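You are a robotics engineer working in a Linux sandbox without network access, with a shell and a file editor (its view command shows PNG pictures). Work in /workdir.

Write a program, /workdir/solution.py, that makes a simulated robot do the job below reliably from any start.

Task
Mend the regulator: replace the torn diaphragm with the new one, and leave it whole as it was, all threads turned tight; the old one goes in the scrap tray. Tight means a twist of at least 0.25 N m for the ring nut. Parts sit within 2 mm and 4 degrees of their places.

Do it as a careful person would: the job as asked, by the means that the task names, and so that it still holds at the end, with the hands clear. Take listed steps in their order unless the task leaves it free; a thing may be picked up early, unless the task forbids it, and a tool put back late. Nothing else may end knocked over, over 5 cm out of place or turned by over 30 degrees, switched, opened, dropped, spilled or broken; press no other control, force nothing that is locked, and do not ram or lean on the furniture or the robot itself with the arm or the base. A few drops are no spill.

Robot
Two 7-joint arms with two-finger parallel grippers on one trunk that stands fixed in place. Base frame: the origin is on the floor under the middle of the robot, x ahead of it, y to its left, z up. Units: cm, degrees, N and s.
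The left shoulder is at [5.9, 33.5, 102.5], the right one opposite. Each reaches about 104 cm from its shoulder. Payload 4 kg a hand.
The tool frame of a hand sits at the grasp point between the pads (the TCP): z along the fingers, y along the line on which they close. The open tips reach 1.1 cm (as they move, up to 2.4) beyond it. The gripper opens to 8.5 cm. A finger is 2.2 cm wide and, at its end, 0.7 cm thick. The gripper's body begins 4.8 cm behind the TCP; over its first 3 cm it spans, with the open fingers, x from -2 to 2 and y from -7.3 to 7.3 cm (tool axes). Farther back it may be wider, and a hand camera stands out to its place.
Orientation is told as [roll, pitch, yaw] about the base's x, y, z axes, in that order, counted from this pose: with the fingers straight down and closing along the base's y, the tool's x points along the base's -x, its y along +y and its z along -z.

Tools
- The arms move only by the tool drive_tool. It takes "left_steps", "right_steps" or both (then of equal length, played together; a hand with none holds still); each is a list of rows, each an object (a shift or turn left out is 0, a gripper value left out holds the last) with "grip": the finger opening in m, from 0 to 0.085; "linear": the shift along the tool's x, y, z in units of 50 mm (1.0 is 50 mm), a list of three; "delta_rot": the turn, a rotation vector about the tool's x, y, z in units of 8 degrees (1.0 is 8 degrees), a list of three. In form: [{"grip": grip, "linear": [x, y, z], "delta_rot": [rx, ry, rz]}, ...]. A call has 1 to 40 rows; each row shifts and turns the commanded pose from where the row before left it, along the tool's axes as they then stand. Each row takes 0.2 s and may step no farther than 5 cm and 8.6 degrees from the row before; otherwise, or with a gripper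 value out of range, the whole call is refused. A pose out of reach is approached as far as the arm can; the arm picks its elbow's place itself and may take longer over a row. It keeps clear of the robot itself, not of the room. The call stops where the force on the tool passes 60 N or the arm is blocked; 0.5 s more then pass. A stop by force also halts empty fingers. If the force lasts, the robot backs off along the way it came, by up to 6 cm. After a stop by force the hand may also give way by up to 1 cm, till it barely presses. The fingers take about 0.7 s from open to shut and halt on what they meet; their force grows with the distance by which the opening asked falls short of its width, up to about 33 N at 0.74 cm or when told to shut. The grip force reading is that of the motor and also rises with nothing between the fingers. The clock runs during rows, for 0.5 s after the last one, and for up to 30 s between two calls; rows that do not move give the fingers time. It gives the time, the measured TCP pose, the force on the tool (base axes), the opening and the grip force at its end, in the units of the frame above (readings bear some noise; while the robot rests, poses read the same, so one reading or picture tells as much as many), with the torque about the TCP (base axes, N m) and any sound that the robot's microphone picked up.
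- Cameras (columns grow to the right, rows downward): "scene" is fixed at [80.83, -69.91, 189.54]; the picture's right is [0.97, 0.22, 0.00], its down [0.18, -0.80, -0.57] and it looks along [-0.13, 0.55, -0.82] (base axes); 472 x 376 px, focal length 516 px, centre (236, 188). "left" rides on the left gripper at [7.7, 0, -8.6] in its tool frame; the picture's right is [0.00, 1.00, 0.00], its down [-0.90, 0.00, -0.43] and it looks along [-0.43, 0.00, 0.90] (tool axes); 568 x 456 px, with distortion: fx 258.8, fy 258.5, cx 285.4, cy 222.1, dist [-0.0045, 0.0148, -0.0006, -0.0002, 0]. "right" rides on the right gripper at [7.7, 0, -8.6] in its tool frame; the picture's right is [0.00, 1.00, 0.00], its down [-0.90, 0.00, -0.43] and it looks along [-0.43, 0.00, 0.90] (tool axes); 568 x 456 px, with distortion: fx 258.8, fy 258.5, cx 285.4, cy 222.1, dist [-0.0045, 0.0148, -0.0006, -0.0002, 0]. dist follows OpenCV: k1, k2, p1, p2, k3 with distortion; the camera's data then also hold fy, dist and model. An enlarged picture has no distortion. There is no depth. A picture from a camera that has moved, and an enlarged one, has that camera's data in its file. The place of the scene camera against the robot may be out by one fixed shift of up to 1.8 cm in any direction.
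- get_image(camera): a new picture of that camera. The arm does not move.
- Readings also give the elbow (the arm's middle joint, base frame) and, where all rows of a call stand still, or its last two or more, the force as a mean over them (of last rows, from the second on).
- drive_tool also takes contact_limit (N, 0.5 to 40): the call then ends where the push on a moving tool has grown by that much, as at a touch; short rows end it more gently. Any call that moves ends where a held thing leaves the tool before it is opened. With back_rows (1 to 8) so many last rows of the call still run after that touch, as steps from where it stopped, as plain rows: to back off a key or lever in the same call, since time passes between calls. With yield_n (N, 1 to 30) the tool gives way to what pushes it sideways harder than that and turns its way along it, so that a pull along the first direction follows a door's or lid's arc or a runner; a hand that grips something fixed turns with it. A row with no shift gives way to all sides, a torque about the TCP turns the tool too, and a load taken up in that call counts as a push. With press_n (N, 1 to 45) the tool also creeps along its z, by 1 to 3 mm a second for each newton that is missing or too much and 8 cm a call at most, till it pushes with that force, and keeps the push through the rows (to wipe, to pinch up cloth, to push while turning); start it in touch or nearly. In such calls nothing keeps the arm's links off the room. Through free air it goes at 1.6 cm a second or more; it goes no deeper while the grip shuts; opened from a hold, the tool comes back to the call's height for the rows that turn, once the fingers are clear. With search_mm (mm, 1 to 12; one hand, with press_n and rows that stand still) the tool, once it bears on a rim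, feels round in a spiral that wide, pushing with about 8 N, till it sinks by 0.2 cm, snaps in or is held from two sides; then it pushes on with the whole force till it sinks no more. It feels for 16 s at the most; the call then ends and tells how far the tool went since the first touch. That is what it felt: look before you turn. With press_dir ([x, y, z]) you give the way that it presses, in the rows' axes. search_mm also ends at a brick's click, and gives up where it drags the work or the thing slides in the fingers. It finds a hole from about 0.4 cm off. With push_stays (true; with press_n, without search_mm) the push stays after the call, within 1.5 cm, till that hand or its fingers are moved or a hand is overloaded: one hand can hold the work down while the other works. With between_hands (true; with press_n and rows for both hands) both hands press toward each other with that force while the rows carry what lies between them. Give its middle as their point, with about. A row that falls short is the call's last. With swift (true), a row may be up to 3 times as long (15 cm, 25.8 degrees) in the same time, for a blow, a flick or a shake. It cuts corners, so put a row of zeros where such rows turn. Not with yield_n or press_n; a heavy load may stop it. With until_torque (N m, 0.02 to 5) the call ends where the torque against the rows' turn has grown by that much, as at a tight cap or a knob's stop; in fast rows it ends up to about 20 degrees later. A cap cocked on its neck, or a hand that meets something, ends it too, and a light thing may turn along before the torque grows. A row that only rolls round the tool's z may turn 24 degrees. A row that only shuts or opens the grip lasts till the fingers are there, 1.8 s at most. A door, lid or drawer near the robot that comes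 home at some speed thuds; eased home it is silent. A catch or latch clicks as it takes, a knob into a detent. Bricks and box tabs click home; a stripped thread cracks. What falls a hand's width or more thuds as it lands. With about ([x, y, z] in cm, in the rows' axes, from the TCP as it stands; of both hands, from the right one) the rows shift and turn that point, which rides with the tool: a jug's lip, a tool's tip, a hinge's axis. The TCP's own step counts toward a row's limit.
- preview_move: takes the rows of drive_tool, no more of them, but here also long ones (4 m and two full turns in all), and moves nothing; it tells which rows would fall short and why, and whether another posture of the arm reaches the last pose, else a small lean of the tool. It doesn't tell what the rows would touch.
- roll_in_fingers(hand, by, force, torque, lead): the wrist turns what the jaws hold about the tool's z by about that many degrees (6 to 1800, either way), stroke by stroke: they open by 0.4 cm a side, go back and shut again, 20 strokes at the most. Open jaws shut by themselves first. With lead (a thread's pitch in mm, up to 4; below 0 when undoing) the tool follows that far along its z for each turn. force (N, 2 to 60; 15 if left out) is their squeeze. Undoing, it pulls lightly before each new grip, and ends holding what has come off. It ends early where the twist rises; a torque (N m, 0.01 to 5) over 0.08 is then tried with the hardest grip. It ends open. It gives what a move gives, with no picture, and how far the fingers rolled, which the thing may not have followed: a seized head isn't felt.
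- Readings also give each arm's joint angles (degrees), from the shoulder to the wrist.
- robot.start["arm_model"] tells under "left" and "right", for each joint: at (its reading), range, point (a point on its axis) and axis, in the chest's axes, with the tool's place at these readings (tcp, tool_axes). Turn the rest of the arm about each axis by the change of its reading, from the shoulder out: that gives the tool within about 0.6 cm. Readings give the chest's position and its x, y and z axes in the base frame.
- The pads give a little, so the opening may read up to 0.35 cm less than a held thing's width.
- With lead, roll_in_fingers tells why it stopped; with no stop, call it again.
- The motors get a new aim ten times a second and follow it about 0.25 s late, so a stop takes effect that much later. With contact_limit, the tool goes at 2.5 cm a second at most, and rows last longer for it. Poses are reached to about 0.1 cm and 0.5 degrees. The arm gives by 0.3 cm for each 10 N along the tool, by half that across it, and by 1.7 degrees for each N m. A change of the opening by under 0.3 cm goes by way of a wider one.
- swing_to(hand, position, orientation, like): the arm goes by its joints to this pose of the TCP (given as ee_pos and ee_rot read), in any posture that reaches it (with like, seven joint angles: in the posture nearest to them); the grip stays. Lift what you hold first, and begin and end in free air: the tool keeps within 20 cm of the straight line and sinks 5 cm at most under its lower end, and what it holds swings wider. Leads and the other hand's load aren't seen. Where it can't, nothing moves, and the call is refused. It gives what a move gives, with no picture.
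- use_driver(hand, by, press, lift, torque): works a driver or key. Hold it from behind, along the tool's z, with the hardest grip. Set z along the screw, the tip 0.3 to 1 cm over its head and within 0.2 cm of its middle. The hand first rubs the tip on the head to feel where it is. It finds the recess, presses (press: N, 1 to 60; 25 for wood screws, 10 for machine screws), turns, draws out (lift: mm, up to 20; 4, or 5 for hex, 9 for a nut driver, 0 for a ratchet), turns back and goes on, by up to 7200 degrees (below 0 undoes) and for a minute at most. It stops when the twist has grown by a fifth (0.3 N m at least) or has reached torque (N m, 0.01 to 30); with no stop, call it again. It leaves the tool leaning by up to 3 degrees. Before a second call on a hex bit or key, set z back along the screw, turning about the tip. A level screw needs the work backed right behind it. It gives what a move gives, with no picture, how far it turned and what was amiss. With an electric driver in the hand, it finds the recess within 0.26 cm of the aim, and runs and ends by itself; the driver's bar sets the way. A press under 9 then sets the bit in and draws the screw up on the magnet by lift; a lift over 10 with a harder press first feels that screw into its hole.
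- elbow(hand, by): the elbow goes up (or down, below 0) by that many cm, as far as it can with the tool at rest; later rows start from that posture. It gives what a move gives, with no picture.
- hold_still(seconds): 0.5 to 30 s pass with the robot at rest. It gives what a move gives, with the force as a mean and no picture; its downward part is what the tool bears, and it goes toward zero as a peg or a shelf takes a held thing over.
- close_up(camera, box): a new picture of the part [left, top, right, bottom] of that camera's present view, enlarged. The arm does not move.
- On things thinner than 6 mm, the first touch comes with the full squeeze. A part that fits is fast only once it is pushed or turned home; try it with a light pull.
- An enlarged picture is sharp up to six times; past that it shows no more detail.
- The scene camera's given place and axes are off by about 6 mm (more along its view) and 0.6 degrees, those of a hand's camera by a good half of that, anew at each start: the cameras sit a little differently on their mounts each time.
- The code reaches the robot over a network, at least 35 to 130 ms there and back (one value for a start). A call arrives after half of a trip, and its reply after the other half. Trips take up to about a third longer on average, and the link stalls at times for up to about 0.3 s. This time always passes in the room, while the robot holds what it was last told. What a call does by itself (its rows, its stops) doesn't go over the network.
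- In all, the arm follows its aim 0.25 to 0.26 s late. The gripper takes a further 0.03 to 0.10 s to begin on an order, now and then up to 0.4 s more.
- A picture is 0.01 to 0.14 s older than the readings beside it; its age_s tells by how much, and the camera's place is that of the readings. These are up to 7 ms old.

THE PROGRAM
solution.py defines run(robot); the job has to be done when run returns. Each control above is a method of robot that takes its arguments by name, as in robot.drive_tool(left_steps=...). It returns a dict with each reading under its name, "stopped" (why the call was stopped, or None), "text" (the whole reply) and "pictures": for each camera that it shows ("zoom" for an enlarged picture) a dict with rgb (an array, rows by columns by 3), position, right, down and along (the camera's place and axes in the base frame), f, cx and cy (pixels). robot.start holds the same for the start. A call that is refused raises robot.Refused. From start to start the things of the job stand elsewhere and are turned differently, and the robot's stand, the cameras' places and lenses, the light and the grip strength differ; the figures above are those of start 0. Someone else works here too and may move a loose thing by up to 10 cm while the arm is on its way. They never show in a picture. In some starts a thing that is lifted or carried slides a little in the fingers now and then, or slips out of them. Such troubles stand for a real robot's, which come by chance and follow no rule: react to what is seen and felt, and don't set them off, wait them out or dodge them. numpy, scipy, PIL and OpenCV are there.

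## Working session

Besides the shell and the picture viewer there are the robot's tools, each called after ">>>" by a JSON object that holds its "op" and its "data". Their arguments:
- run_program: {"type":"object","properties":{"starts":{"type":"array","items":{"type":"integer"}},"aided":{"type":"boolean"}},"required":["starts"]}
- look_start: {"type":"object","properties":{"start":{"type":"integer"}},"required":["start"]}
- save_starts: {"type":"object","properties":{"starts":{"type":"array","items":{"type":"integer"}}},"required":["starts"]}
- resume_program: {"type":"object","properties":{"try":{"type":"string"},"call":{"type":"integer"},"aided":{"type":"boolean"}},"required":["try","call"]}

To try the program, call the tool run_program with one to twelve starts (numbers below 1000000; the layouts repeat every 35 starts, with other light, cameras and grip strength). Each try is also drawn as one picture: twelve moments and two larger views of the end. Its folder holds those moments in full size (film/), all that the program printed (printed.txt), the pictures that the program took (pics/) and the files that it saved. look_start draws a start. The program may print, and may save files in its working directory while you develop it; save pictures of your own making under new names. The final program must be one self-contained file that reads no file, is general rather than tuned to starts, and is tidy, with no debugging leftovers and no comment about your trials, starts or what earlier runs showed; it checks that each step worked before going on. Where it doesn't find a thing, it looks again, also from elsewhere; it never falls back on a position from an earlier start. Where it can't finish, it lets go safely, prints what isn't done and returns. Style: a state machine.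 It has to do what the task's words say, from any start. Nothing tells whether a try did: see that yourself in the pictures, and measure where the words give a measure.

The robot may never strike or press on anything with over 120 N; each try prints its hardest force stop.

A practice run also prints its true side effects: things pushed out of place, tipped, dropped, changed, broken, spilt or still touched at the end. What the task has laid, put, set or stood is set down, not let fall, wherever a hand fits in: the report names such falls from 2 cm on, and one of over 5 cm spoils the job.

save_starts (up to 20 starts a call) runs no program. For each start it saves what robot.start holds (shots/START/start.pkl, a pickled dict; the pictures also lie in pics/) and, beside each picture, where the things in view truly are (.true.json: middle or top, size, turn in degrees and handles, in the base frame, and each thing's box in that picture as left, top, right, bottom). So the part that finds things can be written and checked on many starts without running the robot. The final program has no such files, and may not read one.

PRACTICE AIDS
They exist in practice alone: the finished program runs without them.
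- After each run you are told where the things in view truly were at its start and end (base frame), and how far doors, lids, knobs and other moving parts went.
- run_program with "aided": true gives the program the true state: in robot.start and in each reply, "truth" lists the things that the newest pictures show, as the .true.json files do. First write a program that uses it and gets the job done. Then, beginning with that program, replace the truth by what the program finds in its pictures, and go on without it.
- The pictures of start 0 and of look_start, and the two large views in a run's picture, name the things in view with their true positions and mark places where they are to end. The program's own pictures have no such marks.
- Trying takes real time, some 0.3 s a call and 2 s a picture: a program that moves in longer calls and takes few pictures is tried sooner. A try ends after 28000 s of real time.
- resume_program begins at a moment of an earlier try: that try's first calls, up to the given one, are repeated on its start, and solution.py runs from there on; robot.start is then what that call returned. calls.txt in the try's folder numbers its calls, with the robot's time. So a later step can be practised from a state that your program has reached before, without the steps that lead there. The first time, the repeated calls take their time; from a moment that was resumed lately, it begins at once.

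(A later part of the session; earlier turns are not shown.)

```bash
cd /workdir && cat dev/motion.py dev/camera.py
```

```text
"""Mend the regulator: take it apart, swap the diaphragm, put it together and tighten the nut."""
from collections import Counter
from contextlib import suppress
from dataclasses import dataclass, field
from enum import Enum, auto
from functools import cache, cached_property
from itertools import combinations, compress, product
from typing import NamedTuple

import cv2
import numpy as np
from scipy.ndimage import gaussian_filter1d
from scipy.spatial.transform import Rotation

UP = np.array([0.0, 0.0, 1.0])
MOST_TWIST = 135.0  # of the wrist, either way
FOLDED = 29.0       # the least distance from shoulder to wrist


# ---------------------------------------------------------------- geometry

def unit(v):
    v = np.asarray(v, float)
    return v / (np.linalg.norm(v, axis=-1, keepdims=True) + 1e-12)


def wrap(deg):
    return (deg + 180.0) % 360.0 - 180.0


def towards(deg):
    return np.array([np.cos(np.radians(deg)), np.sin(np.radians(deg)), 0.0])


def bearing(v):
    return float(np.degrees(np.arctan2(v[1], v[0])))


def flat(v):
    return np.array([v[0], v[1], 0.0])


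def span(v):
    """Length of the horizontal part of v."""
    return float(np.hypot(v[0], v[1]))


def angle(a, b):
    return float(np.degrees(np.arccos(np.clip(unit(a) @ unit(b), -1.0, 1.0))))


def turned(rotvec_deg):
    return Rotation.from_rotvec(rotvec_deg, degrees=True).as_matrix()


def rotvec(matrix):
    return Rotation.from_matrix(matrix).as_rotvec(degrees=True)


def swing(a, b):
    """The shortest turn that takes direction a to direction b, as a rotation vector."""
    return unit(np.cross(a, b)) * angle(a, b)


def tool_axes(heading, lean=0.0):
    """Fingers down with the camera on the side of `heading`; the tips lean to that side."""
    return turned(UP * heading) @ turned([0.0, -lean, 0.0]) @ np.diag([1.0, -1.0, -1.0])


def split_axes(axes):
    """A tool's axes as its swing away from straight down and its heading."""
    away = swing(-UP, axes[:, 2])
    return away, bearing((turned(away).T @ axes)[:, 0])


def tip_reach(gap):
    """How far the finger tips stand beyond the TCP at this opening."""
    return 2.4 - 1.3 * (gap / 8.5) ** 2


# ---------------------------------------------------------------- the arms

class Trouble(Exception):
    """A step did not work out; the state machine looks again and decides what comes next."""


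class OutOfReach(Trouble):
    """The arm's joints did not let it get to a pose."""


class Link:
    """The robot together with its newest readings."""

    def __init__(self, robot):
        self.robot = robot
        self.now = dict(robot.start)

    def call(self, control, **arguments):
        try:
            reply = getattr(self.robot, control)(**arguments)
        except self.robot.Refused as refusal:
            raise Trouble(f"{control} was refused: {refusal}") from None
        self.now.update(reply)
        return reply


class Arm:
    """One arm: keeps track of its commanded pose and turns poses into rows."""

    def __init__(self, link, side):
        self.link, self.side = link, side
        model = link.now["arm_model"][side]
        joints = np.array(model["point"])
        self.shoulder = np.array(link.now["chest position"]) + [*joints[0][:2], joints[1][2]]
        self.hand_length = np.linalg.norm(model["tcp"] - joints[5])
        self.upper_arm = np.linalg.norm(joints[3] - joints[1])
        self.forearm = np.linalg.norm(joints[5] - joints[3])
        self.length = self.upper_arm + self.forearm - 1.5
        self.barred = []  # poses that the arm could not get to
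        self.wrist_sign = np.sign(model["axis"][6][2])
        self.free_height = max(self.position[2], self.shoulder[2]) + 4.0
        self.home = flat(self.shoulder) + [30.0, 0.0, self.free_height + 8.0]
        self.home_posture = [*self.reading("joint angles")[:6].tolist(), 0.0]
        self.aim, self.aim_axes = self.position, self.axes
        self.in_free_air = True

    def reading(self, name):
        return np.array(self.link.now[f"{self.side}_{name}"], float)

    @property
    def position(self):
        return self.reading("ee_pos")

    @property
    def axes(self):
        turn = Rotation.from_euler("xyz", self.reading("ee_rot"), degrees=True)
        return turn.as_matrix() @ np.diag([-1.0, 1.0, -1.0])

    @property
    def gap(self):
        return float(self.reading("finger_gap"))

    @property
    def wrist(self):
        """The last joint's angle, counted anticlockwise from above."""
        return self.wrist_sign * self.reading("joint angles")[6]

    @property
    def wound_up(self):
        """Whether the wrist has flipped over, as may happen when the tool leans far."""
        bent = abs(self.reading("joint angles")[5]) > 35.0
        return bent and abs(self.present_twist() - self.wrist) > 70.0

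    def azimuth(self, point):
        return bearing(point - self.shoulder)

    def twist(self, point, axes):
        """The last joint's angle, roughly, with the tool at this pose."""
        return wrap(split_axes(axes)[1] - self.azimuth(point))

    def spare_reach(self, point, axes):
        wrist = point - self.hand_length * axes[..., 2]
        return self.length - np.linalg.norm(wrist - self.shoulder, axis=-1)

    def wrist_bend(self, point, axes):
        """The angle between forearm and tool at a pose, with the elbow up."""
        way = point - self.hand_length * axes[:, 2] - self.shoulder
        far = np.linalg.norm(way)
        cosine = (self.forearm ** 2 + far ** 2 - self.upper_arm ** 2) / (2 * self.forearm * far)
        dip = np.degrees(np.arccos(np.clip(cosine, -1.0, 1.0))) * unit(np.cross(UP, way))
        return angle(turned(dip) @ way, axes[:, 2])

    def joints_allow(self, point, axes):
        """Whether elbow and wrist keep off their end stops at a pose that is within reach."""
        barred = any(span(point - other) < 10.0 and np.linalg.norm(rotvec(axes.T @ turn)) < 35.0
                     for other, turn in self.barred)
        return (abs(self.twist(point, axes)) < MOST_TWIST and self.wrist_bend(point, axes) < 112.0
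                and self.spare_reach(point, axes) < self.length - FOLDED - 2.0 and not barred)

    def drawn_in(self, point, axes):
        """The point, moved level as far as it lies out of reach."""
        wrist = point - self.hand_length * axes[:, 2] - self.shoulder
        limits = np.sqrt(np.maximum(np.square([FOLDED, self.length]) - wrist[2] ** 2, 0.0))
        return point + unit(flat(wrist)) * (np.clip(span(wrist), *limits) - span(wrist))

    def present_twist(self):
        return self.wrist + wrap(self.twist(self.aim, self.aim_axes) - self.wrist)

    def sweep(self, point, axes):
        """Poses on the straight way to a pose, both ends too; the wrist keeps off its end stop."""
        away0, heading0 = split_axes(self.aim_axes)
        away1 = split_axes(axes)[0]
        change = (self.twist(point, axes) - self.present_twist()
                  + wrap(self.azimuth(point) - self.azimuth(self.aim)))
        count = 2 + int(np.linalg.norm(point - self.aim) / 0.6
                        + (abs(change) + np.linalg.norm(away1 - away0)) / 10.0)
        return [(self.aim + s * (point - self.aim),
                 turned(away0 + s * (away1 - away0)) @ tool_axes(heading0 + s * change))
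                for s in np.linspace(0.0, 1.0, count)]

    def move(self, point, axes=None, pace=3.0, grip=None, **options):
        """Go straight to a pose; tells whether the arm got there without a stop."""
        point = np.asarray(point, float)
        poses = [(point, self.aim_axes)] if axes is None else self.sweep(point, axes)
        return self.follow(poses, pace, grip, **options)

    def shift(self, by, **options):
        return self.move(self.aim + by, **options)

    def follow(self, poses, pace=3.0, grip=None, spin=8.0, **options):
        """Run along a list of poses in rows of at most `pace` cm and `spin` degrees."""
        poses = [(self.aim, self.aim_axes)] + list(poses)
        cost = np.cumsum([0.0] + [
            max(np.linalg.norm(b[0] - a[0]) / pace,
                np.linalg.norm(rotvec(a[1].T @ b[1])) / spin, 1e-9)
            for a, b in zip(poses, poses[1:])])
        count = int(np.ceil(cost[-1]))
        stations = []
        for s in np.arange(1, count + 1) * cost[-1] / count:
            i = min(int(np.searchsorted(cost, s)), len(poses) - 1)
            (p0, a0), (p1, a1) = poses[i - 1], poses[i]
            share = (s - cost[i - 1]) / (cost[i] - cost[i - 1])
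            stations.append((p0 + share * (p1 - p0), a0 @ turned(share * rotvec(a0.T @ a1))))
        return all(self.drive(stations[i:i + 40], grip, **options)
                   for i in range(0, count, 40))

    def drive(self, stations, grip=None, **options):
        rows, (point, axes) = [], (self.aim, self.aim_axes)
        for next_point, next_axes in stations:
            rows.append({"linear": (axes.T @ (next_point - point) / 5.0).round(6).tolist(),
                         "delta_rot": (rotvec(axes.T @ next_axes) / 8.0).round(6).tolist()})
            point, axes = next_point, next_axes
        if grip is not None:
            rows[0]["grip"] = float(np.clip(grip, 0.0, 8.5)) / 100.0
        reply = self.link.call("drive_tool", **{f"{self.side}_steps": rows}, **options)
        arrived = not reply["stopped"] and "out of reach" not in reply["text"]
        if arrived:
            self.aim, self.aim_axes = point, axes
            if np.linalg.norm(self.reading("ft_force")) < 2.0 and self.in_free_air:
                self.trim_aim()
        elif "on the row's line" in (reply["stopped"] or ""):
            way = unit(point - self.aim)
            self.aim = self.aim + way * (way @ (self.position - self.aim))
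            if np.linalg.norm(rotvec(axes.T @ self.aim_axes)) > 0.01:
                self.aim, self.aim_axes = self.position, self.axes
        else:
            self.aim, self.aim_axes = self.position, self.axes
        return arrived

    def rise(self):
        """Go up into free air and bring the tool upright, rolling away from the wrist's end stop."""
        excess = self.wrist - np.clip(self.wrist, -MOST_TWIST, MOST_TWIST)
        axes = tool_axes(split_axes(self.aim_axes)[1] - excess)
        self.follow([(self.drawn_in(flat(self.aim) + UP * self.free_height, axes), axes)])

    def unwind(self):
        """Swing the arm back into a plain posture."""
        self.rise()
        for place in (self.home, self.home + 18.0 * towards(0.0)):
            with suppress(Trouble):
                self.link.call("swing_to", hand=self.side, position=place.tolist(),
                               orientation=[0.0, 0.0, 180.0], like=self.home_posture)
                break
        self.aim, self.aim_axes = self.position, self.axes

    def park(self):
        """Go up and out of the way, in front of the own shoulder."""
        self.rise()
        axes = tool_axes(np.copysign(90.0, self.present_twist()))
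        if self.wound_up or not self.move(self.home, axes):
            self.unwind()

        self.drive([(self.aim, self.aim_axes)], opening)

    def force(self, rows=4):
        """The mean force on the resting tool."""
        self.link.call("drive_tool", **{f"{self.side}_steps": [{}] * rows})
        return self.reading("mean force")

    def trim_aim(self):
        """In free air the measured pose scatters round the commanded one: lean towards it."""
        miss, skew = self.position - self.aim, rotvec(self.axes @ self.aim_axes.T)
        self.aim = self.aim + miss * (0.25 if np.linalg.norm(miss) < 0.3 else 0.7)
        self.aim_axes = turned(skew * (0.25 if np.linalg.norm(skew) < 0.7 else 0.7)) @ self.aim_axes


# ---------------------------------------------------------------- pictures

class View:
    """A picture freed of distortion, with the place of its camera and of the hand under it."""

    def __init__(self, picture, mount=np.zeros(6), hand=None):
        self.rgb = np.ascontiguousarray(picture["rgb"])
        self.f = float(picture["f"])
        self.centre = np.array([picture["cx"], picture["cy"]], float) - 0.5
        self.blank = np.zeros(self.rgb.shape[:2], bool)
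        if picture.get("dist") is not None:
            lens = np.array([[self.f, 0, self.centre[0]],
                             [0, picture.get("fy", self.f), self.centre[1]], [0, 0, 1]])
            plain = lens.copy()
            plain[1, 1] = self.f
            self.rgb, filled = (
                cv2.undistort(image, lens, np.array(picture["dist"], float), None, plain)
                for image in (self.rgb, np.ones(self.blank.shape, np.float32)))
            self.blank = cv2.erode(filled, np.ones((5, 5))) < 0.99
        self.size = np.array(self.rgb.shape[1::-1])
        self.given_position = np.array(picture["position"], float)
        self.given_axes = Rotation.from_matrix(np.column_stack(
            [picture["right"], picture["down"], picture["along"]])).as_matrix()
        self.hand = hand
        self.remount(mount)

    def remount(self, mount):
        """Correct the camera's given place by a shift and a turn in its own axes."""
        self.position = self.given_position + self.given_axes @ mount[:3]
        self.axes = self.given_axes @ turned(mount[3:])

    def project(self, points):
        local = (np.asarray(points) - self.position) @ self.axes
        return self.centre + self.f * local[..., :2] / np.maximum(local[..., 2:], 0.5)

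    def ray(self, pixels):
        across = (np.asarray(pixels, float) - self.centre) / self.f
        return unit(np.concatenate([across, np.ones_like(across[..., :1])], -1) @ self.axes.T)

    def on_level(self, pixels, height):
        ray = self.ray(pixels)
        return self.position + ray * (height - self.position[2]) / np.minimum(ray[..., 2:], -1e-3)

    def scale(self, point):
        """Pixels to the centimetre at this point."""
        return self.f / max((point - self.position) @ self.axes[:, 2], 0.5)

    def inside(self, pixels, border=0):
        return np.all((pixels >= border) & (pixels <= self.size - 1 - border), -1)

    def shows(self, pixels, border=0):
        """Which of the pixels are in the picture and clear of the hand."""
        return self.inside(pixels, border) & ~self.lookup(self.hidden, pixels)

    def lookup(self, image, pixels):
        """The image's values at the nearest pixels."""
        index = np.clip(np.rint(pixels), 0, self.size - 1).astype(int)
        return image[index[..., 1], index[..., 0]]

    def cover(self, hulls):
        """The pixels covered by convex bodies, each given by its corners."""
        mask = np.zeros(self.rgb.shape[:2], np.uint8)
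        for corners in hulls:
            pixels = np.rint(8 * self.project(corners).clip(-4000, 4000)).astype(np.int32)
            cv2.fillConvexPoly(mask, cv2.convexHull(pixels), 1, shift=3)
        return mask > 0

    def cover_box(self, box):
        """The pixels covered by a box, which may reach behind the camera."""
        rays = self.ray(np.stack(np.meshgrid(*map(np.arange, self.size)), -1)) @ box.axes + 1e-9
        eye = (self.position - box.middle) @ box.axes
        near, far = ((side * np.sign(rays) * box.half - eye) / rays for side in (-1, 1))
        return np.maximum(near.max(-1), 0.0) < far.min(-1)

    @cached_property
    def hidden(self):
        """The pixels that show nothing, or the hand that carries the camera."""
        if self.hand is None:
            return self.blank
        point, axes, gap = self.hand
        return self.blank | self.cover([point + corners @ axes.T for corners in hand_blocks(gap)])

    @cached_property
    def colours(self):
        """Masks of the telling colours, with the light's own cast taken out."""
        rgb = cv2.GaussianBlur(self.rgb, (0, 0), 0.7).astype(np.float32) + 1.0
        top, low = rgb.max(2), rgb.min(2)
        pale = (top > 90) & (low > 0.75 * top)
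        if pale.mean() > 0.05:
            cast = np.median(rgb[pale], 0)
            rgb *= cast.mean() / cast
        hue, depth, value = cv2.split(cv2.cvtColor(rgb, cv2.COLOR_RGB2HSV))
        hue, lit = wrap(hue), value > 35
        return {"brass": lit & (hue > 27) & (hue < 60) & (depth > 0.17),
                "orange": lit & (hue > 11.5) & (hue <= 27) & (depth > 0.35),
                "red": lit & (hue > -14) & (hue <= 12) & (depth > 0.25),
                "blue": lit & (hue > -175) & (hue < -135) & (depth > 0.16),
                "grey": (depth < 0.25) | ~lit}

    @cached_property
    def busy(self):
        """The pixels at which the lightness changes sharply."""
        light = np.log(cv2.GaussianBlur(self.rgb.astype(np.float32).mean(2), (0, 0), 1.2) + 20.0)
        return np.hypot(*np.gradient(light)) > 0.018

    @cached_property
    def tones(self):
        """Lightness and warmth of colour, the two cues for edges."""
        rgb = np.sqrt(cv2.GaussianBlur(self.rgb.astype(np.float32), (0, 0), 1.0) / 255.0)
        return np.dstack([rgb.mean(2), rgb[..., 0] - rgb[..., 2]])


def block(xs, ys, zs):
    return np.array([(x, y, z) for x in xs for y in ys for z in zs], float)


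def hand_blocks(gap):
    """The hand as its camera sees it: convex blocks in the tool's axes."""
    tip, half = tip_reach(gap), gap / 2
    finger = [block((-1.15, 1.15), (half - 0.05, half + 0.85), (tip - 3.9, tip + 0.05)),
              block((-1.0, 1.0), (half + 0.3, half + 1.75), (tip - 3.9, tip - 0.5)),
              np.vstack([block((-1.6, 1.6), (half + 0.1, half + 2.3), (tip - 3.6,)),
                         block((-2.0, 2.0), (1.0, 7.3), (-6.0, -8.0))])]
    return finger + [corners * [1, -1, 1] for corners in finger] + [
        block((-3.2, 3.2), (-4.0, 4.0), (-6.2, -8.0))]


class Camera:
    """The camera on a hand. Its place follows from the tool's, with a mount that is measured."""

    def __init__(self, link, arm):
        self.link, self.arm = link, arm
        self.lens = View(link.now["pictures"][arm.side])
        self.offset = arm.axes.T @ (self.lens.position - arm.position)
        self.turn = arm.axes.T @ self.lens.axes
        self.mount = np.zeros(6)
        self.measured = False

    def view(self, picture):
        point, axes = self.arm.position, self.arm.axes
        right, down, along = (axes @ self.turn).T
        picture = dict(picture, position=point + axes @ self.offset,
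                       right=right, down=down, along=along)
        return View(picture, self.mount, (point, axes, self.arm.gap))

    def wide(self):
        return self.view(self.link.call("get_image", camera=self.arm.side)["pictures"][self.arm.side])

    def close(self, point, radius):
        """An enlarged picture of what lies within `radius` of the point."""
        local = (self.arm.axes.T @ (point - self.arm.position) - self.offset) @ self.turn
        scale = self.lens.f / max(local[2], 3.0)
        half = np.minimum(radius * scale * np.array([1.25, 1.0]), self.lens.size / 2 - 1)
        middle = np.clip(self.lens.centre + scale * local[:2], half, self.lens.size - half)
        box = np.concatenate([middle - half, middle + half]).astype(int).tolist()
        return self.view(self.link.call("close_up", camera=self.arm.side, box=box)["pictures"]["zoom"])
```

```bash
cd /workdir && cat dev/edges.py dev/shapes.py dev/find.py
```

```text
# ---------------------------------------------------------------- round parts in pictures

MOUNT_PLAY = 0.3  # cm and degrees by which a camera may sit off its given place
ANY, WARMER, COOLER, LIGHTER, DARKER = (0, 0), (0, 1), (0, -1), (1, 0), (-1, 0)


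@dataclass
class Pose:
    """Where a round part is: the middle of its underside and the way its axis points."""
    base: np.ndarray
    axis: np.ndarray = field(default_factory=UP.copy)

    @property
    def tilt(self):
        return angle(self.axis, UP)

    @property
    def frame(self):
        return turned(swing(UP, self.axis + [1e-9, 0.0, 0.0]))

    def at(self, height):
        return self.base + height * self.axis

    def seen_from(self, point, axes):
        """This pose in the frame of a tool."""
        return Pose((self.base - point) @ axes, self.axis @ axes)

    def carried_to(self, point, axes):
        """This pose, given in the frame of a tool, in the base frame."""
        return Pose(point + axes @ self.base, axes @ self.axis)


@dataclass(frozen=True)
class Shape:
    """A body of revolution.

    tiers: (bottom, top, inner radius, outer radius) of the solid that hides edges.
    rings: (radius, height, rounding, cue) of the circles that show as edges. The cue tells how
    the inner side differs from the outer one.
    walls: (radius, bottom, top, cue) of the cylinders whose flanks show.
    """
    tiers: tuple
    rings: tuple
    walls: tuple = ()

    @property
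    def height(self):
        return max(tier[1] for tier in self.tiers)

    @property
    def radius(self):
        return max(tier[3] for tier in self.tiers)

    def with_part(self, other, height):
        """This shape with another one standing `height` above its underside."""
        return Shape(
            self.tiers + tuple((a + height, b + height, i, o) for a, b, i, o in other.tiers),
            self.rings + tuple((r, z + height, t, cue) for r, z, t, cue in other.rings),
            self.walls + tuple((r, a + height, b + height, cue) for r, a, b, cue in other.walls))

    def contour(self, pose, eye):
        """Points on all edges as seen from `eye`, their outward normals and their cues."""
        side = unit(np.cross(pose.axis, eye - pose.base))
        front = np.cross(side, pose.axis)
        points, normals, cues = [], [], []
        for radius, height, rounding, cue in self.rings:
            turn = np.linspace(0, 2 * np.pi, 24 + int(24 * radius), endpoint=False)[:, None]
            out = front * np.cos(turn) + side * np.sin(turn)
            ring = pose.at(height) + radius * out
            normal = unit(np.cross(np.cross(pose.axis, out), ring - eye))
            normal *= np.sign(np.sum(normal * out, 1, keepdims=True))
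            points.append(ring + rounding * normal)
            normals.append(normal)
            cues += [cue] * len(ring)
        for radius, bottom, top, cue in self.walls:
            cosine = min(radius / max(front @ (eye - pose.base), 1e-6), 1.0)
            heights = np.linspace(bottom, top, 12)[:, None]
            for sign in (-1, 1):
                out = front * cosine + side * sign * np.sqrt(1 - cosine ** 2)
                points.append(pose.at(heights) + radius * out)
                normals.append(np.tile(out, (12, 1)))
                cues += [cue] * 12
        return np.vstack(points), np.vstack(normals), np.array(cues)

    def hides(self, pose, points, eye):
        """Which of the points lie behind the body."""
        path = (points[:, None] - pose.base
                + unit(eye - points)[:, None] * np.geomspace(0.08, 7.0, 45)[:, None])
        height = path @ pose.axis
        radius = np.linalg.norm(path - height[..., None] * pose.axis, axis=2)
        return np.any([(height > bottom) & (height < top) & (radius > inner) & (radius < outer)
                       for bottom, top, inner, outer in self.tiers], (0, 2))


class Body(NamedTuple):
    """A shape at a pose."""
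    shape: Shape
    pose: Pose

    def hulls(self, grow=0.0):
        turn = np.linspace(0, 2 * np.pi, 16, endpoint=False)
        circle = np.column_stack([np.cos(turn), np.sin(turn)]) @ self.pose.frame[:, :2].T
        return [np.vstack([self.pose.at(height) + (outer + grow) * circle
                           for height in (bottom - grow, top + grow)])
                for bottom, top, _, outer in self.shape.tiers]

    @property
    def lowest(self):
        return np.vstack(self.hulls())[:, 2].min()

    def distance(self, points):
        height = (points - self.pose.base) @ self.pose.axis
        radius = np.linalg.norm(points - self.pose.at(height[..., None]), axis=-1)
        return np.min([outside([np.maximum(bottom - height, height - top),
                                np.maximum(radius - outer, (inner or -outer) - radius)])
                       for bottom, top, inner, outer in self.shape.tiers], 0)


class Box(NamedTuple):
    """A box: its middle, its axes and half its sizes."""
    middle: np.ndarray
    axes: np.ndarray
    half: np.ndarray

    def hulls(self, grow=0.0):
        return [self.middle + (block(*[(-1, 1)] * 3) * (self.half + grow)) @ self.axes.T]

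    def distance(self, points):
        return outside(np.moveaxis(np.abs((points - self.middle) @ self.axes) - self.half, -1, 0))


def outside(excess):
    """The distance from a solid, given how far points lie beyond each of its bounds."""
    return np.linalg.norm(np.maximum(excess, 0.0), axis=0) + np.minimum(np.max(excess, 0), 0.0)


def standing_box(foot, yaw, half_length, half_width, height):
    return Box(foot + UP * height / 2, turned(UP * yaw), np.array([half_length, half_width, height / 2]))


def edge_strength(change, cues):
    """How much a change of tones along the outward normal looks like the edge that is sought."""
    return np.where(cues.any(-1), -np.sum(cues * change, -1), np.linalg.norm(change, axis=-1))


class Tracer:
    """Follows the visible edges of a shape in one view."""

    def __init__(self, view, shape, pose, others):
        self.view, self.shape = view, shape
        points, normals, cues = shape.contour(pose, view.position)
        self.pixels = view.project(points)
        self.seen = view.shows(self.pixels, 4)
        if (view.position - pose.base) @ pose.axis > 0:  # the underside's edges don't show
            self.seen &= (points - pose.base) @ pose.axis > 0.0
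        for body, place in [(shape, pose), *others]:
            self.seen &= ~body.hides(place, points, view.position)
        self.normals = unit(view.project(points + 0.01 * normals) - self.pixels)[self.seen]
        self.pixels, self.cues = self.pixels[self.seen], cues[self.seen, None]
        self.scale = view.scale(pose.at(shape.height / 2))

    def travel(self, pose):
        """How far the edges move outward (cm) if the shape goes to this pose."""
        points = self.shape.contour(pose, self.view.position)[0][self.seen]
        return np.sum((self.view.project(points) - self.pixels) * self.normals, 1) / self.scale

    def fits(self, shifts, step):
        """How well the edges fit at each of these shifts in the picture, `step` pixels apart."""
        tones = cv2.GaussianBlur(self.view.tones, (0, 0), 0.6 * step)
        pixels, normals = self.pixels[:, None] + shifts, step * self.normals[:, None]
        change = (self.view.lookup(tones, pixels + normals)
                  - self.view.lookup(tones, pixels - normals))
        return np.tanh(edge_strength(change, self.cues) / 0.12).sum(0)

    def best_shift(self, reach):
        """The edges' outward travel (cm) for the shift in the picture that fits them best."""
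        step = max(0.04, reach / 18) * self.scale
        steps = np.arange(-reach * self.scale, reach * self.scale + step, step)
        shifts = np.stack(np.meshgrid(steps, steps), -1).reshape(-1, 2)
        return self.normals @ shifts[self.fits(shifts, step).argmax()] / self.scale

    def match(self, reach):
        """For each point the outward distance (cm) to the nearest good edge, and its weight."""
        count = max(int(reach * self.scale), 3) + 2
        steps = np.arange(-count, count + 1.0)
        line = self.pixels[:, None] + steps[:, None] * self.normals[:, None]
        tones = cv2.remap(self.view.tones, line.astype(np.float32), None, cv2.INTER_LINEAR,
                          borderMode=cv2.BORDER_REPLICATE)
        strength = edge_strength(tones[:, 2:] - tones[:, :-2], self.cues)
        before, middle, after = strength[:, :-2], strength[:, 1:-1], strength[:, 2:]
        worth = np.tanh(middle / 0.06) * ((middle > before) & (middle >= after) & (middle > 0.015))
        best = np.arange(len(line)), (worth * np.exp(-(steps[2:-2] / count) ** 2)).argmax(1)
        bend = np.minimum(before[best] - 2 * middle[best] + after[best], -1e-9)
        fine = np.clip(0.5 * (before[best] - after[best]) / bend, -0.5, 0.5)
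        return (steps[2:-2][best[1]] + fine) / self.scale, worth[best]


def fit_shape(views, shape, guess, shifts, turns=(), others=(), mount=None):
    """Fit a shape to the edges in the views; gives its pose and the share of edges that agree.

    `shifts` (cm) and `turns` (degrees) are vectors: each a way in which the pose may differ from
    the guess, as long as the difference that is to be expected. If `mount` is given, the camera's
    place on the hand is fitted as well and written into it.
    """
    shifts, turns = np.reshape(shifts, (-1, 3)), np.reshape(turns, (-1, 3))
    half, cut = shape.height / 2, [len(shifts), len(shifts) + len(turns)]

    def pose_of(x):
        shift, turn, play = np.split(x, cut)
        if mount is not None:
            mount[:] = MOUNT_PLAY * play
            for view in views:
                view.remount(mount)
        axis = turned(turn @ turns) @ guess.axis
        return Pose(guess.at(half) + shift @ shifts - half * axis, axis)

    x = np.zeros(cut[1] + (0 if mount is None else 6))
    widest = 2.0 * np.linalg.norm(shifts, axis=1).max() + (0.0 if mount is None else 0.6)
    for stage, reach in enumerate((widest, 0.25, 0.18, 0.13, 0.1, 0.07, 0.07, 0.07)):
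        tracers = [Tracer(view, shape, pose_of(x), others) for view in views]
        tracers = [tracer for tracer in tracers if len(tracer.pixels) >= 20]
        if not tracers:
            return guess, 0.0
        if stage == 0:
            offset = np.concatenate([tracer.best_shift(reach) for tracer in tracers])
            worth, noise = np.ones_like(offset), 0.3
        else:
            offset, worth = np.hstack([tracer.match(reach) for tracer in tracers])
            noise = reach / 3
        nudged = (pose_of(x + 0.01 * way) for way in np.eye(len(x)))
        slope = np.column_stack([np.concatenate([tracer.travel(pose) for tracer in tracers]) / 0.01
                                 for pose in nudged])
        step = np.zeros_like(x)
        for _ in range(6):
            weight = 0.3 * worth / (noise ** 2 + (offset - slope @ step) ** 2)
            step = np.linalg.solve(slope.T @ (slope * weight[:, None]) + np.eye(len(x)),
                                   slope.T @ (weight * offset) - x)
        x += step
    return pose_of(x), float(np.mean((np.abs(offset - slope @ step) < 0.035) & (worth > 0)))


NUT = Shape(tiers=((0.0, 1.3, 2.5, 2.73), (1.3, 1.58, 1.64, 2.73)),
            rings=((2.785, 1.62, 0.0, ANY), (2.825, 0.1, 0.0, WARMER), (1.57, 1.625, 0.0, ANY),
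                   (2.47, -0.01, 0.0, ANY)))
BONNET = Shape(tiers=((0.0, 0.68, 0.0, 2.04), (0.68, 4.12, 0.0, 1.43), (4.12, 4.44, 0.0, 1.2),
                      (4.44, 4.6, 0.0, 0.62)),
               rings=((2.11, 0.44, 0.0, WARMER), (2.075, 0.72, 0.0, ANY), (1.465, 4.15, 0.0, ANY),
                      (1.247, 4.47, 0.0, ANY), (0.673, 4.635, 0.0, COOLER),
                      (2.09, -0.01, 0.0, ANY), (1.3, -0.01, 0.0, ANY)),
               walls=((1.48, 1.0, 3.7, ANY),))
SPRING = Shape(tiers=((0.0, 2.9, 0.74, 0.9), (2.9, 3.4, 0.8, 0.84)),
               rings=((0.835, 3.15, 0.06, LIGHTER), (0.835, 3.15, -0.06, DARKER),
                      (0.835, 0.25, -0.12, DARKER)),
               walls=((0.955, 0.4, 2.8, ANY),))
DISC = Shape(tiers=((0.0, 0.35, 0.0, 2.02), (0.35, 0.49, 0.0, 1.28), (0.49, 2.2, 0.0, 0.54)),
             rings=((2.06, 0.385, 0.0, WARMER), (1.33, 0.52, 0.0, COOLER), (0.49, 2.17, 0.1, ANY),
                    (2.06, -0.01, 0.0, WARMER)))
TORN = Shape(DISC.tiers, tuple(ring[:3] + (ANY,) for ring in DISC.rings))
NECK = Shape(tiers=((-1.5, 0.88, 2.24, 2.42),), rings=())
PORTS = Shape(tiers=((-6.1, 6.1, 0.0, 1.25),), rings=())
WHOLE_TOP = NUT.with_part(BONNET, 0.5)


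# ---------------------------------------------------------------- finding things

TABLE_HEIGHTS = (56.0, 94.0)  # the range that is searched
WORK_RADIUS = 125.0
TRAY_HALF, TRAY_HEIGHT, TRAY_FLOOR = (5.95, 4.95), 2.5, 0.4
BOARD_LENGTH, BOARD_HEIGHT = 42.0, 27.0


def placed(points, origin, yaw):
    """Points given along and across a thing, in the base frame; origin and yaw may be arrays."""
    cos, sin = np.cos(np.radians(yaw))[..., None], np.sin(np.radians(yaw))[..., None]
    u, v, z = np.asarray(points, float).T
    return np.asarray(origin)[..., None, :] + np.stack(
        [u * cos - v * sin, u * sin + v * cos, z + 0 * cos], -1)


def mirrored(points):
    return [(a * u, b * v, z) for u, v, z in points for a in (-1, 1) for b in (-1, 1)]


BRASS_POINTS = mirrored([(1.5, 1.5, 6.8), (0.7, 0.7, 8.0), (0.7, 0.7, 9.5), (5.2, 0.4, 2.8)])
PLATE_POINTS = mirrored([(4.0, 3.1, 0.6), (2.0, 3.4, 0.6), (5.8, 1.7, 0.6)])
BARE_POINTS = mirrored([(8.0, 3.0, 0.0), (6.5, 5.0, 0.0), (3.5, 5.0, 0.0)])


def find_regulator(views):
    """The foot of the regulator and how well it fits (up to 1).

    A print of it has the right colours too, but not the right depth, in two views least of all.
    """
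    paints = [[cv2.GaussianBlur((view.colours[name] & ~view.hidden).astype(np.float32), (0, 0), 1.5)
               for name in ("brass", "blue")] for view in views]

    def score(guesses):
        total, count = 0.0, 0.0
        for view, (brass, blue) in zip(views, paints):
            top, plate, bare = (view.project(placed(points, guesses[:, :3], guesses[:, 3]))
                                for points in (BRASS_POINTS, PLATE_POINTS, BARE_POINTS))
            seen = np.mean(view.shows(top), 1) > 0.7
            fit = (view.lookup(brass, top).mean(1) + view.lookup(blue + 0.3 * brass, plate).mean(1)
                   - view.lookup(blue + brass, bare).mean(1)) / 2
            total, count = total + seen * fit, count + seen
        return total / np.maximum(count, min(len(views), 2))

    seeds = []
    for view, (brass, blue) in zip(views, paints):
        pixels = np.argwhere((brass > 0.8) & (cv2.dilate(blue, np.ones((31, 31))) > 0.6))[:, ::-1]
        pixels = pixels[::len(pixels) // 120 + 1]
        for height in np.arange(*TABLE_HEIGHTS, 2.0):
            feet = view.on_level(pixels, height + 7.0) - 7.0 * UP
            seeds += [np.column_stack([feet, np.full(len(feet), yaw)]) for yaw in range(0, 180, 20)]
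    seeds = np.vstack(seeds)
    seeds = seeds[np.hypot(seeds[:, 0], seeds[:, 1]) < WORK_RADIUS]
    if not len(seeds):
        return np.zeros(3), 0.0
    scores = np.concatenate([score(part) for part in np.array_split(seeds, len(seeds) // 4000 + 1)])
    best, noise = seeds[np.argsort(-scores)[:200]], np.random.default_rng(0)
    for spread in np.geomspace(1.0, 0.1, 10):
        tries = np.vstack([best] + [best + spread * noise.normal(size=best.shape) * [1, 1, 1.5, 8]
                                    for _ in range(12)])
        best = tries[np.argsort(-score(tries))[:100]]
    return best[0, :3], float(score(best[:1])[0])


def blobs(view, mask, height, smallest, largest):
    """The patches of a mask with an area in this range (cm^2), as points on a level."""
    count, labels, stats, centres = cv2.connectedComponentsWithStats(mask.astype(np.uint8))
    found = []
    for label in range(1, count):
        centre = view.on_level(centres[label], height)
        area = stats[label, cv2.CC_STAT_AREA] / view.scale(centre) ** 2
        if smallest < area < largest and span(centre) < WORK_RADIUS:
            found.append(view.on_level(np.argwhere(labels == label)[:, ::-1], height))
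    return found


def outline_box(points):
    """Centre, length, width and bearing of the smallest level rectangle round the points."""
    (x, y), (length, width), yaw = cv2.minAreaRect(points[:, :2].astype(np.float32))
    if length < width:
        length, width, yaw = width, length, yaw + 90.0
    return np.array([x, y, points[0, 2]]), length, width, yaw


def plate_bearing(views, foot):
    """Which way the regulator's blue plate runs."""
    points = np.vstack([view.on_level(np.argwhere(view.colours["blue"] & ~view.hidden)[:, ::-1],
                                      foot[2] + 0.6) for view in views]) - foot
    points = points[np.hypot(points[:, 0], points[:, 1]) < 8.5]
    return float(max(np.arange(0.0, 180.0, 0.5), key=lambda yaw: np.sum(np.clip(
        (np.array([6.5, 3.8]) - np.abs(points @ turned(UP * yaw))[:, :2]).min(1), -1.0, 0.3))))


def slot_bearing(view, head):
    """Which way the slot in a screw's head runs: a dark line with a sharp edge on either side."""
    cells = block(np.linspace(-0.45, 0.45, 19), np.arange(-0.36, 0.37, 0.02), (0.0,))
    tones = view.lookup(view.tones[..., 0], view.project(placed(cells, head, np.arange(180.0))))
    slopes = np.diff(tones.reshape(180, 19, -1).mean(1))
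    sharpness = (slopes[:, 8:] - slopes[:, :-8]).max(1)
    return float(gaussian_filter1d(sharpness, 2.0, mode="wrap").argmax())


class Overlap:
    """Tells how well the outline of some convex bodies covers a mask near a point (0 to 1)."""

    def __init__(self, view, mask, unknown, point, radius):
        self.view = view
        self.open = ~unknown & view.cover([point + block(*[(-radius, radius)] * 2, (0.0,))])
        self.mask = mask & self.open

    def __call__(self, hulls):
        cover = self.view.cover(hulls) & self.open
        return np.count_nonzero(cover & self.mask) / max(np.count_nonzero(cover | self.mask), 1)


def climb(score, steps):
    """The offsets with the best score, searched in shrinking steps."""
    best = np.zeros(len(steps))
    top = score(best)
    for size in (1.0, 0.5, 0.25, 0.125):
        better = True
        while better:
            better = False
            for step in size * np.vstack([np.diag(steps), -np.diag(steps)]):
                value = score(best + step)
                if value > top + 1e-4:
                    best, top, better = best + step, value, True
    return best, top


def find_tray(view, table, unknown):
    """How well the scrap tray shows (0 to 1), and the box that it fills."""
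    found = [(0.0, None)]
    for points in blobs(view, view.colours["red"] & ~unknown, table + TRAY_HEIGHT / 2, 45, 260):
        centre, _, _, yaw = outline_box(points)
        foot = flat(centre) + UP * table
        overlap = Overlap(view, view.colours["red"], unknown, centre, 11.0)
        for turn in (yaw, yaw + 90.0):
            def box(x, foot=foot, turn=turn):
                return standing_box(foot + flat(x), turn + x[2], *TRAY_HALF, TRAY_HEIGHT)
            best, fit = climb(lambda x: overlap(box(x).hulls()), [1.0, 1.0, 6.0])
            found.append((fit, box(best)))
    return max(found, key=lambda item: item[0])


def raised_points(views, table):
    """Points over the table, from details that show in two of the views."""
    sift, matcher = cv2.SIFT_create(contrastThreshold=0.02), cv2.BFMatcher()
    details = [(view, *sift.detectAndCompute(view.rgb, (~view.hidden).astype(np.uint8)))
               for view in views]
    points = [np.zeros((0, 3))]
    for (one, spots1, looks1), (two, spots2, looks2) in combinations(details, 2):
        if min(len(spots1), len(spots2)) < 5:
            continue
        pairs = [a for a, b in matcher.knnMatch(looks1, looks2, 2) if a.distance < 0.85 * b.distance]
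        if not pairs:
            continue
        ray1 = one.ray([spots1[pair.queryIdx].pt for pair in pairs])
        ray2 = two.ray([spots2[pair.trainIdx].pt for pair in pairs])
        normal, apart = np.cross(ray1, ray2), two.position - one.position
        sine = np.linalg.norm(normal, axis=1) + 1e-9
        depth = np.sum(np.cross(apart, ray2) * normal, 1) / sine ** 2
        good = (sine > 0.12) & (np.abs(normal @ apart) / sine < 0.25) & (depth > 10) & (depth < 80)
        points.append((one.position + depth[:, None] * ray1)[good])
    points = np.vstack(points)
    return points[(points[:, 2] > table + 1.5) & (points[:, 2] < table + 40.0)]


def board_ends(views, foot, along, slope, first, last):
    """How far the leaflet may reach either way from a point at its foot, to judge by its print."""
    steps = np.arange(min(first, last - BOARD_LENGTH), max(last, first + BOARD_LENGTH), 0.5)
    cells = foot + steps[:, None, None] * along + np.arange(2.0, 12.0, 0.5)[:, None] * slope
    votes = 0
    for view in views:
        pixels = view.project(cells)
        coloured = view.lookup(view.colours["brass"] | view.colours["blue"], pixels)
        votes += view.shows(pixels) * np.where(coloured, 1, -1)
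    printed, blank = steps[np.sum(votes > 0, 1) >= 3], steps[np.sum(votes < 0, 1) >= 12]
    first, last = printed.min(initial=first), printed.max(initial=last)
    unseen = max(BOARD_LENGTH - (last - first), 1.5)
    margins = [min(unseen, 6.0) if np.sum(np.abs(blank - beyond) < 4.0) > 13 else unseen
               for beyond in (first - 4.5, last + 4.5)]
    return np.array([first - margins[0], last + margins[1]])


def find_board(views, regulator):
    """A box round the leaflet that stands by the work, or None."""
    table = regulator[2]
    points = raised_points(views, table)
    points = points[np.linalg.norm((points - regulator)[:, :2], axis=1) > 9.0]
    if len(points) < 12:
        return None
    trios = points[np.random.default_rng(0).integers(len(points), size=(1500, 3))]
    normals = unit(np.cross(trios[:, 1] - trios[:, 0], trios[:, 2] - trios[:, 0]))
    near = np.abs(np.einsum("tpk,tk->tp", points - trios[:, :1], normals)) < 0.6
    near &= ((np.abs(normals[:, 2]) < 0.7) & (np.linalg.norm(normals, axis=1) > 0.5))[:, None]
    face = points[near[near.sum(1).argmax()]]
    if len(face) < 12:
        return None
    middle = face.mean(0)
    normal = np.linalg.svd(face - middle, full_matrices=False)[2][2]
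    normal *= np.sign(normal @ (regulator - middle))
    along = unit(np.cross(UP, normal))
    slope = np.cross(normal, along)
    foot = middle + slope * (table - middle[2]) / slope[2]
    ends = board_ends(views, foot, along, slope, *np.percentile((face - foot) @ along, [2, 98]))
    heights = np.array([-1.0, max(np.percentile(face[:, 2], 98) + 3.0 - table, BOARD_HEIGHT)]) / slope[2]
    return Box(foot + ends.mean() * along + heights.mean() * slope - 6.0 * normal,
               np.column_stack([along, slope, normal]),
               np.array([np.ptp(ends) / 2, np.ptp(heights) / 2, 6.0]))


class TableMap:
    """A grid over the table round the regulator: where it is bare, and where it ends."""

    STEP, COUNT = 0.5, 181

    def __init__(self, views, foot):
        steps = self.STEP * (np.arange(self.COUNT) - self.COUNT // 2)
        self.points = foot + np.stack(np.meshgrid(steps, steps, [0.0], indexing="ij"), -1)[:, :, 0]
        near = np.linalg.norm(self.points - foot, axis=2) < 13.0
        seen, bare = np.zeros(near.shape), np.zeros(near.shape)
        for view in views:
            pixels = view.project(self.points)
            shown = view.shows(pixels)
            smooth = cv2.erode((view.colours["grey"] & ~view.busy).astype(np.uint8), None)
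            plain, light = shown & (view.lookup(smooth, pixels) > 0), view.lookup(view.rgb, pixels).mean(2)
            if np.any(plain & near):
                plain &= light > 0.75 * np.median(light[plain & near])
                labels = cv2.connectedComponents(plain.astype(np.uint8), connectivity=4)[1]
                bare += labels == np.bincount(labels[plain & near]).argmax()
                seen += shown
        sure = np.argwhere((bare > 0.75 * seen) | near)[:, ::-1].astype(np.int32)
        top = cv2.fillConvexPoly(np.zeros(near.shape, np.uint8), cv2.convexHull(sure), 1)
        self.bare_radius, self.to_edge = (
            self.STEP * cv2.distanceTransform(np.pad(mask, 1), cv2.DIST_L2, 5)[1:-1, 1:-1]
            for mask in (top * (bare > 0), top))

    def at(self, grid, points):
        """The values of a grid at these points; nought outside it."""
        index = np.rint((points - self.points[0, 0])[..., :2] / self.STEP) + 1
        return np.pad(grid, 1)[tuple(np.moveaxis(index.clip(0, self.COUNT + 1).astype(int), -1, 0))]

    def holds(self, points):
        return self.at(self.to_edge, points) > 0

    def block(self, point, radius):
        """Note that something stands here."""
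        apart = np.linalg.norm((self.points - point)[..., :2], axis=2)
        self.bare_radius = np.minimum(self.bare_radius, np.maximum(apart - radius, 0.0))
```

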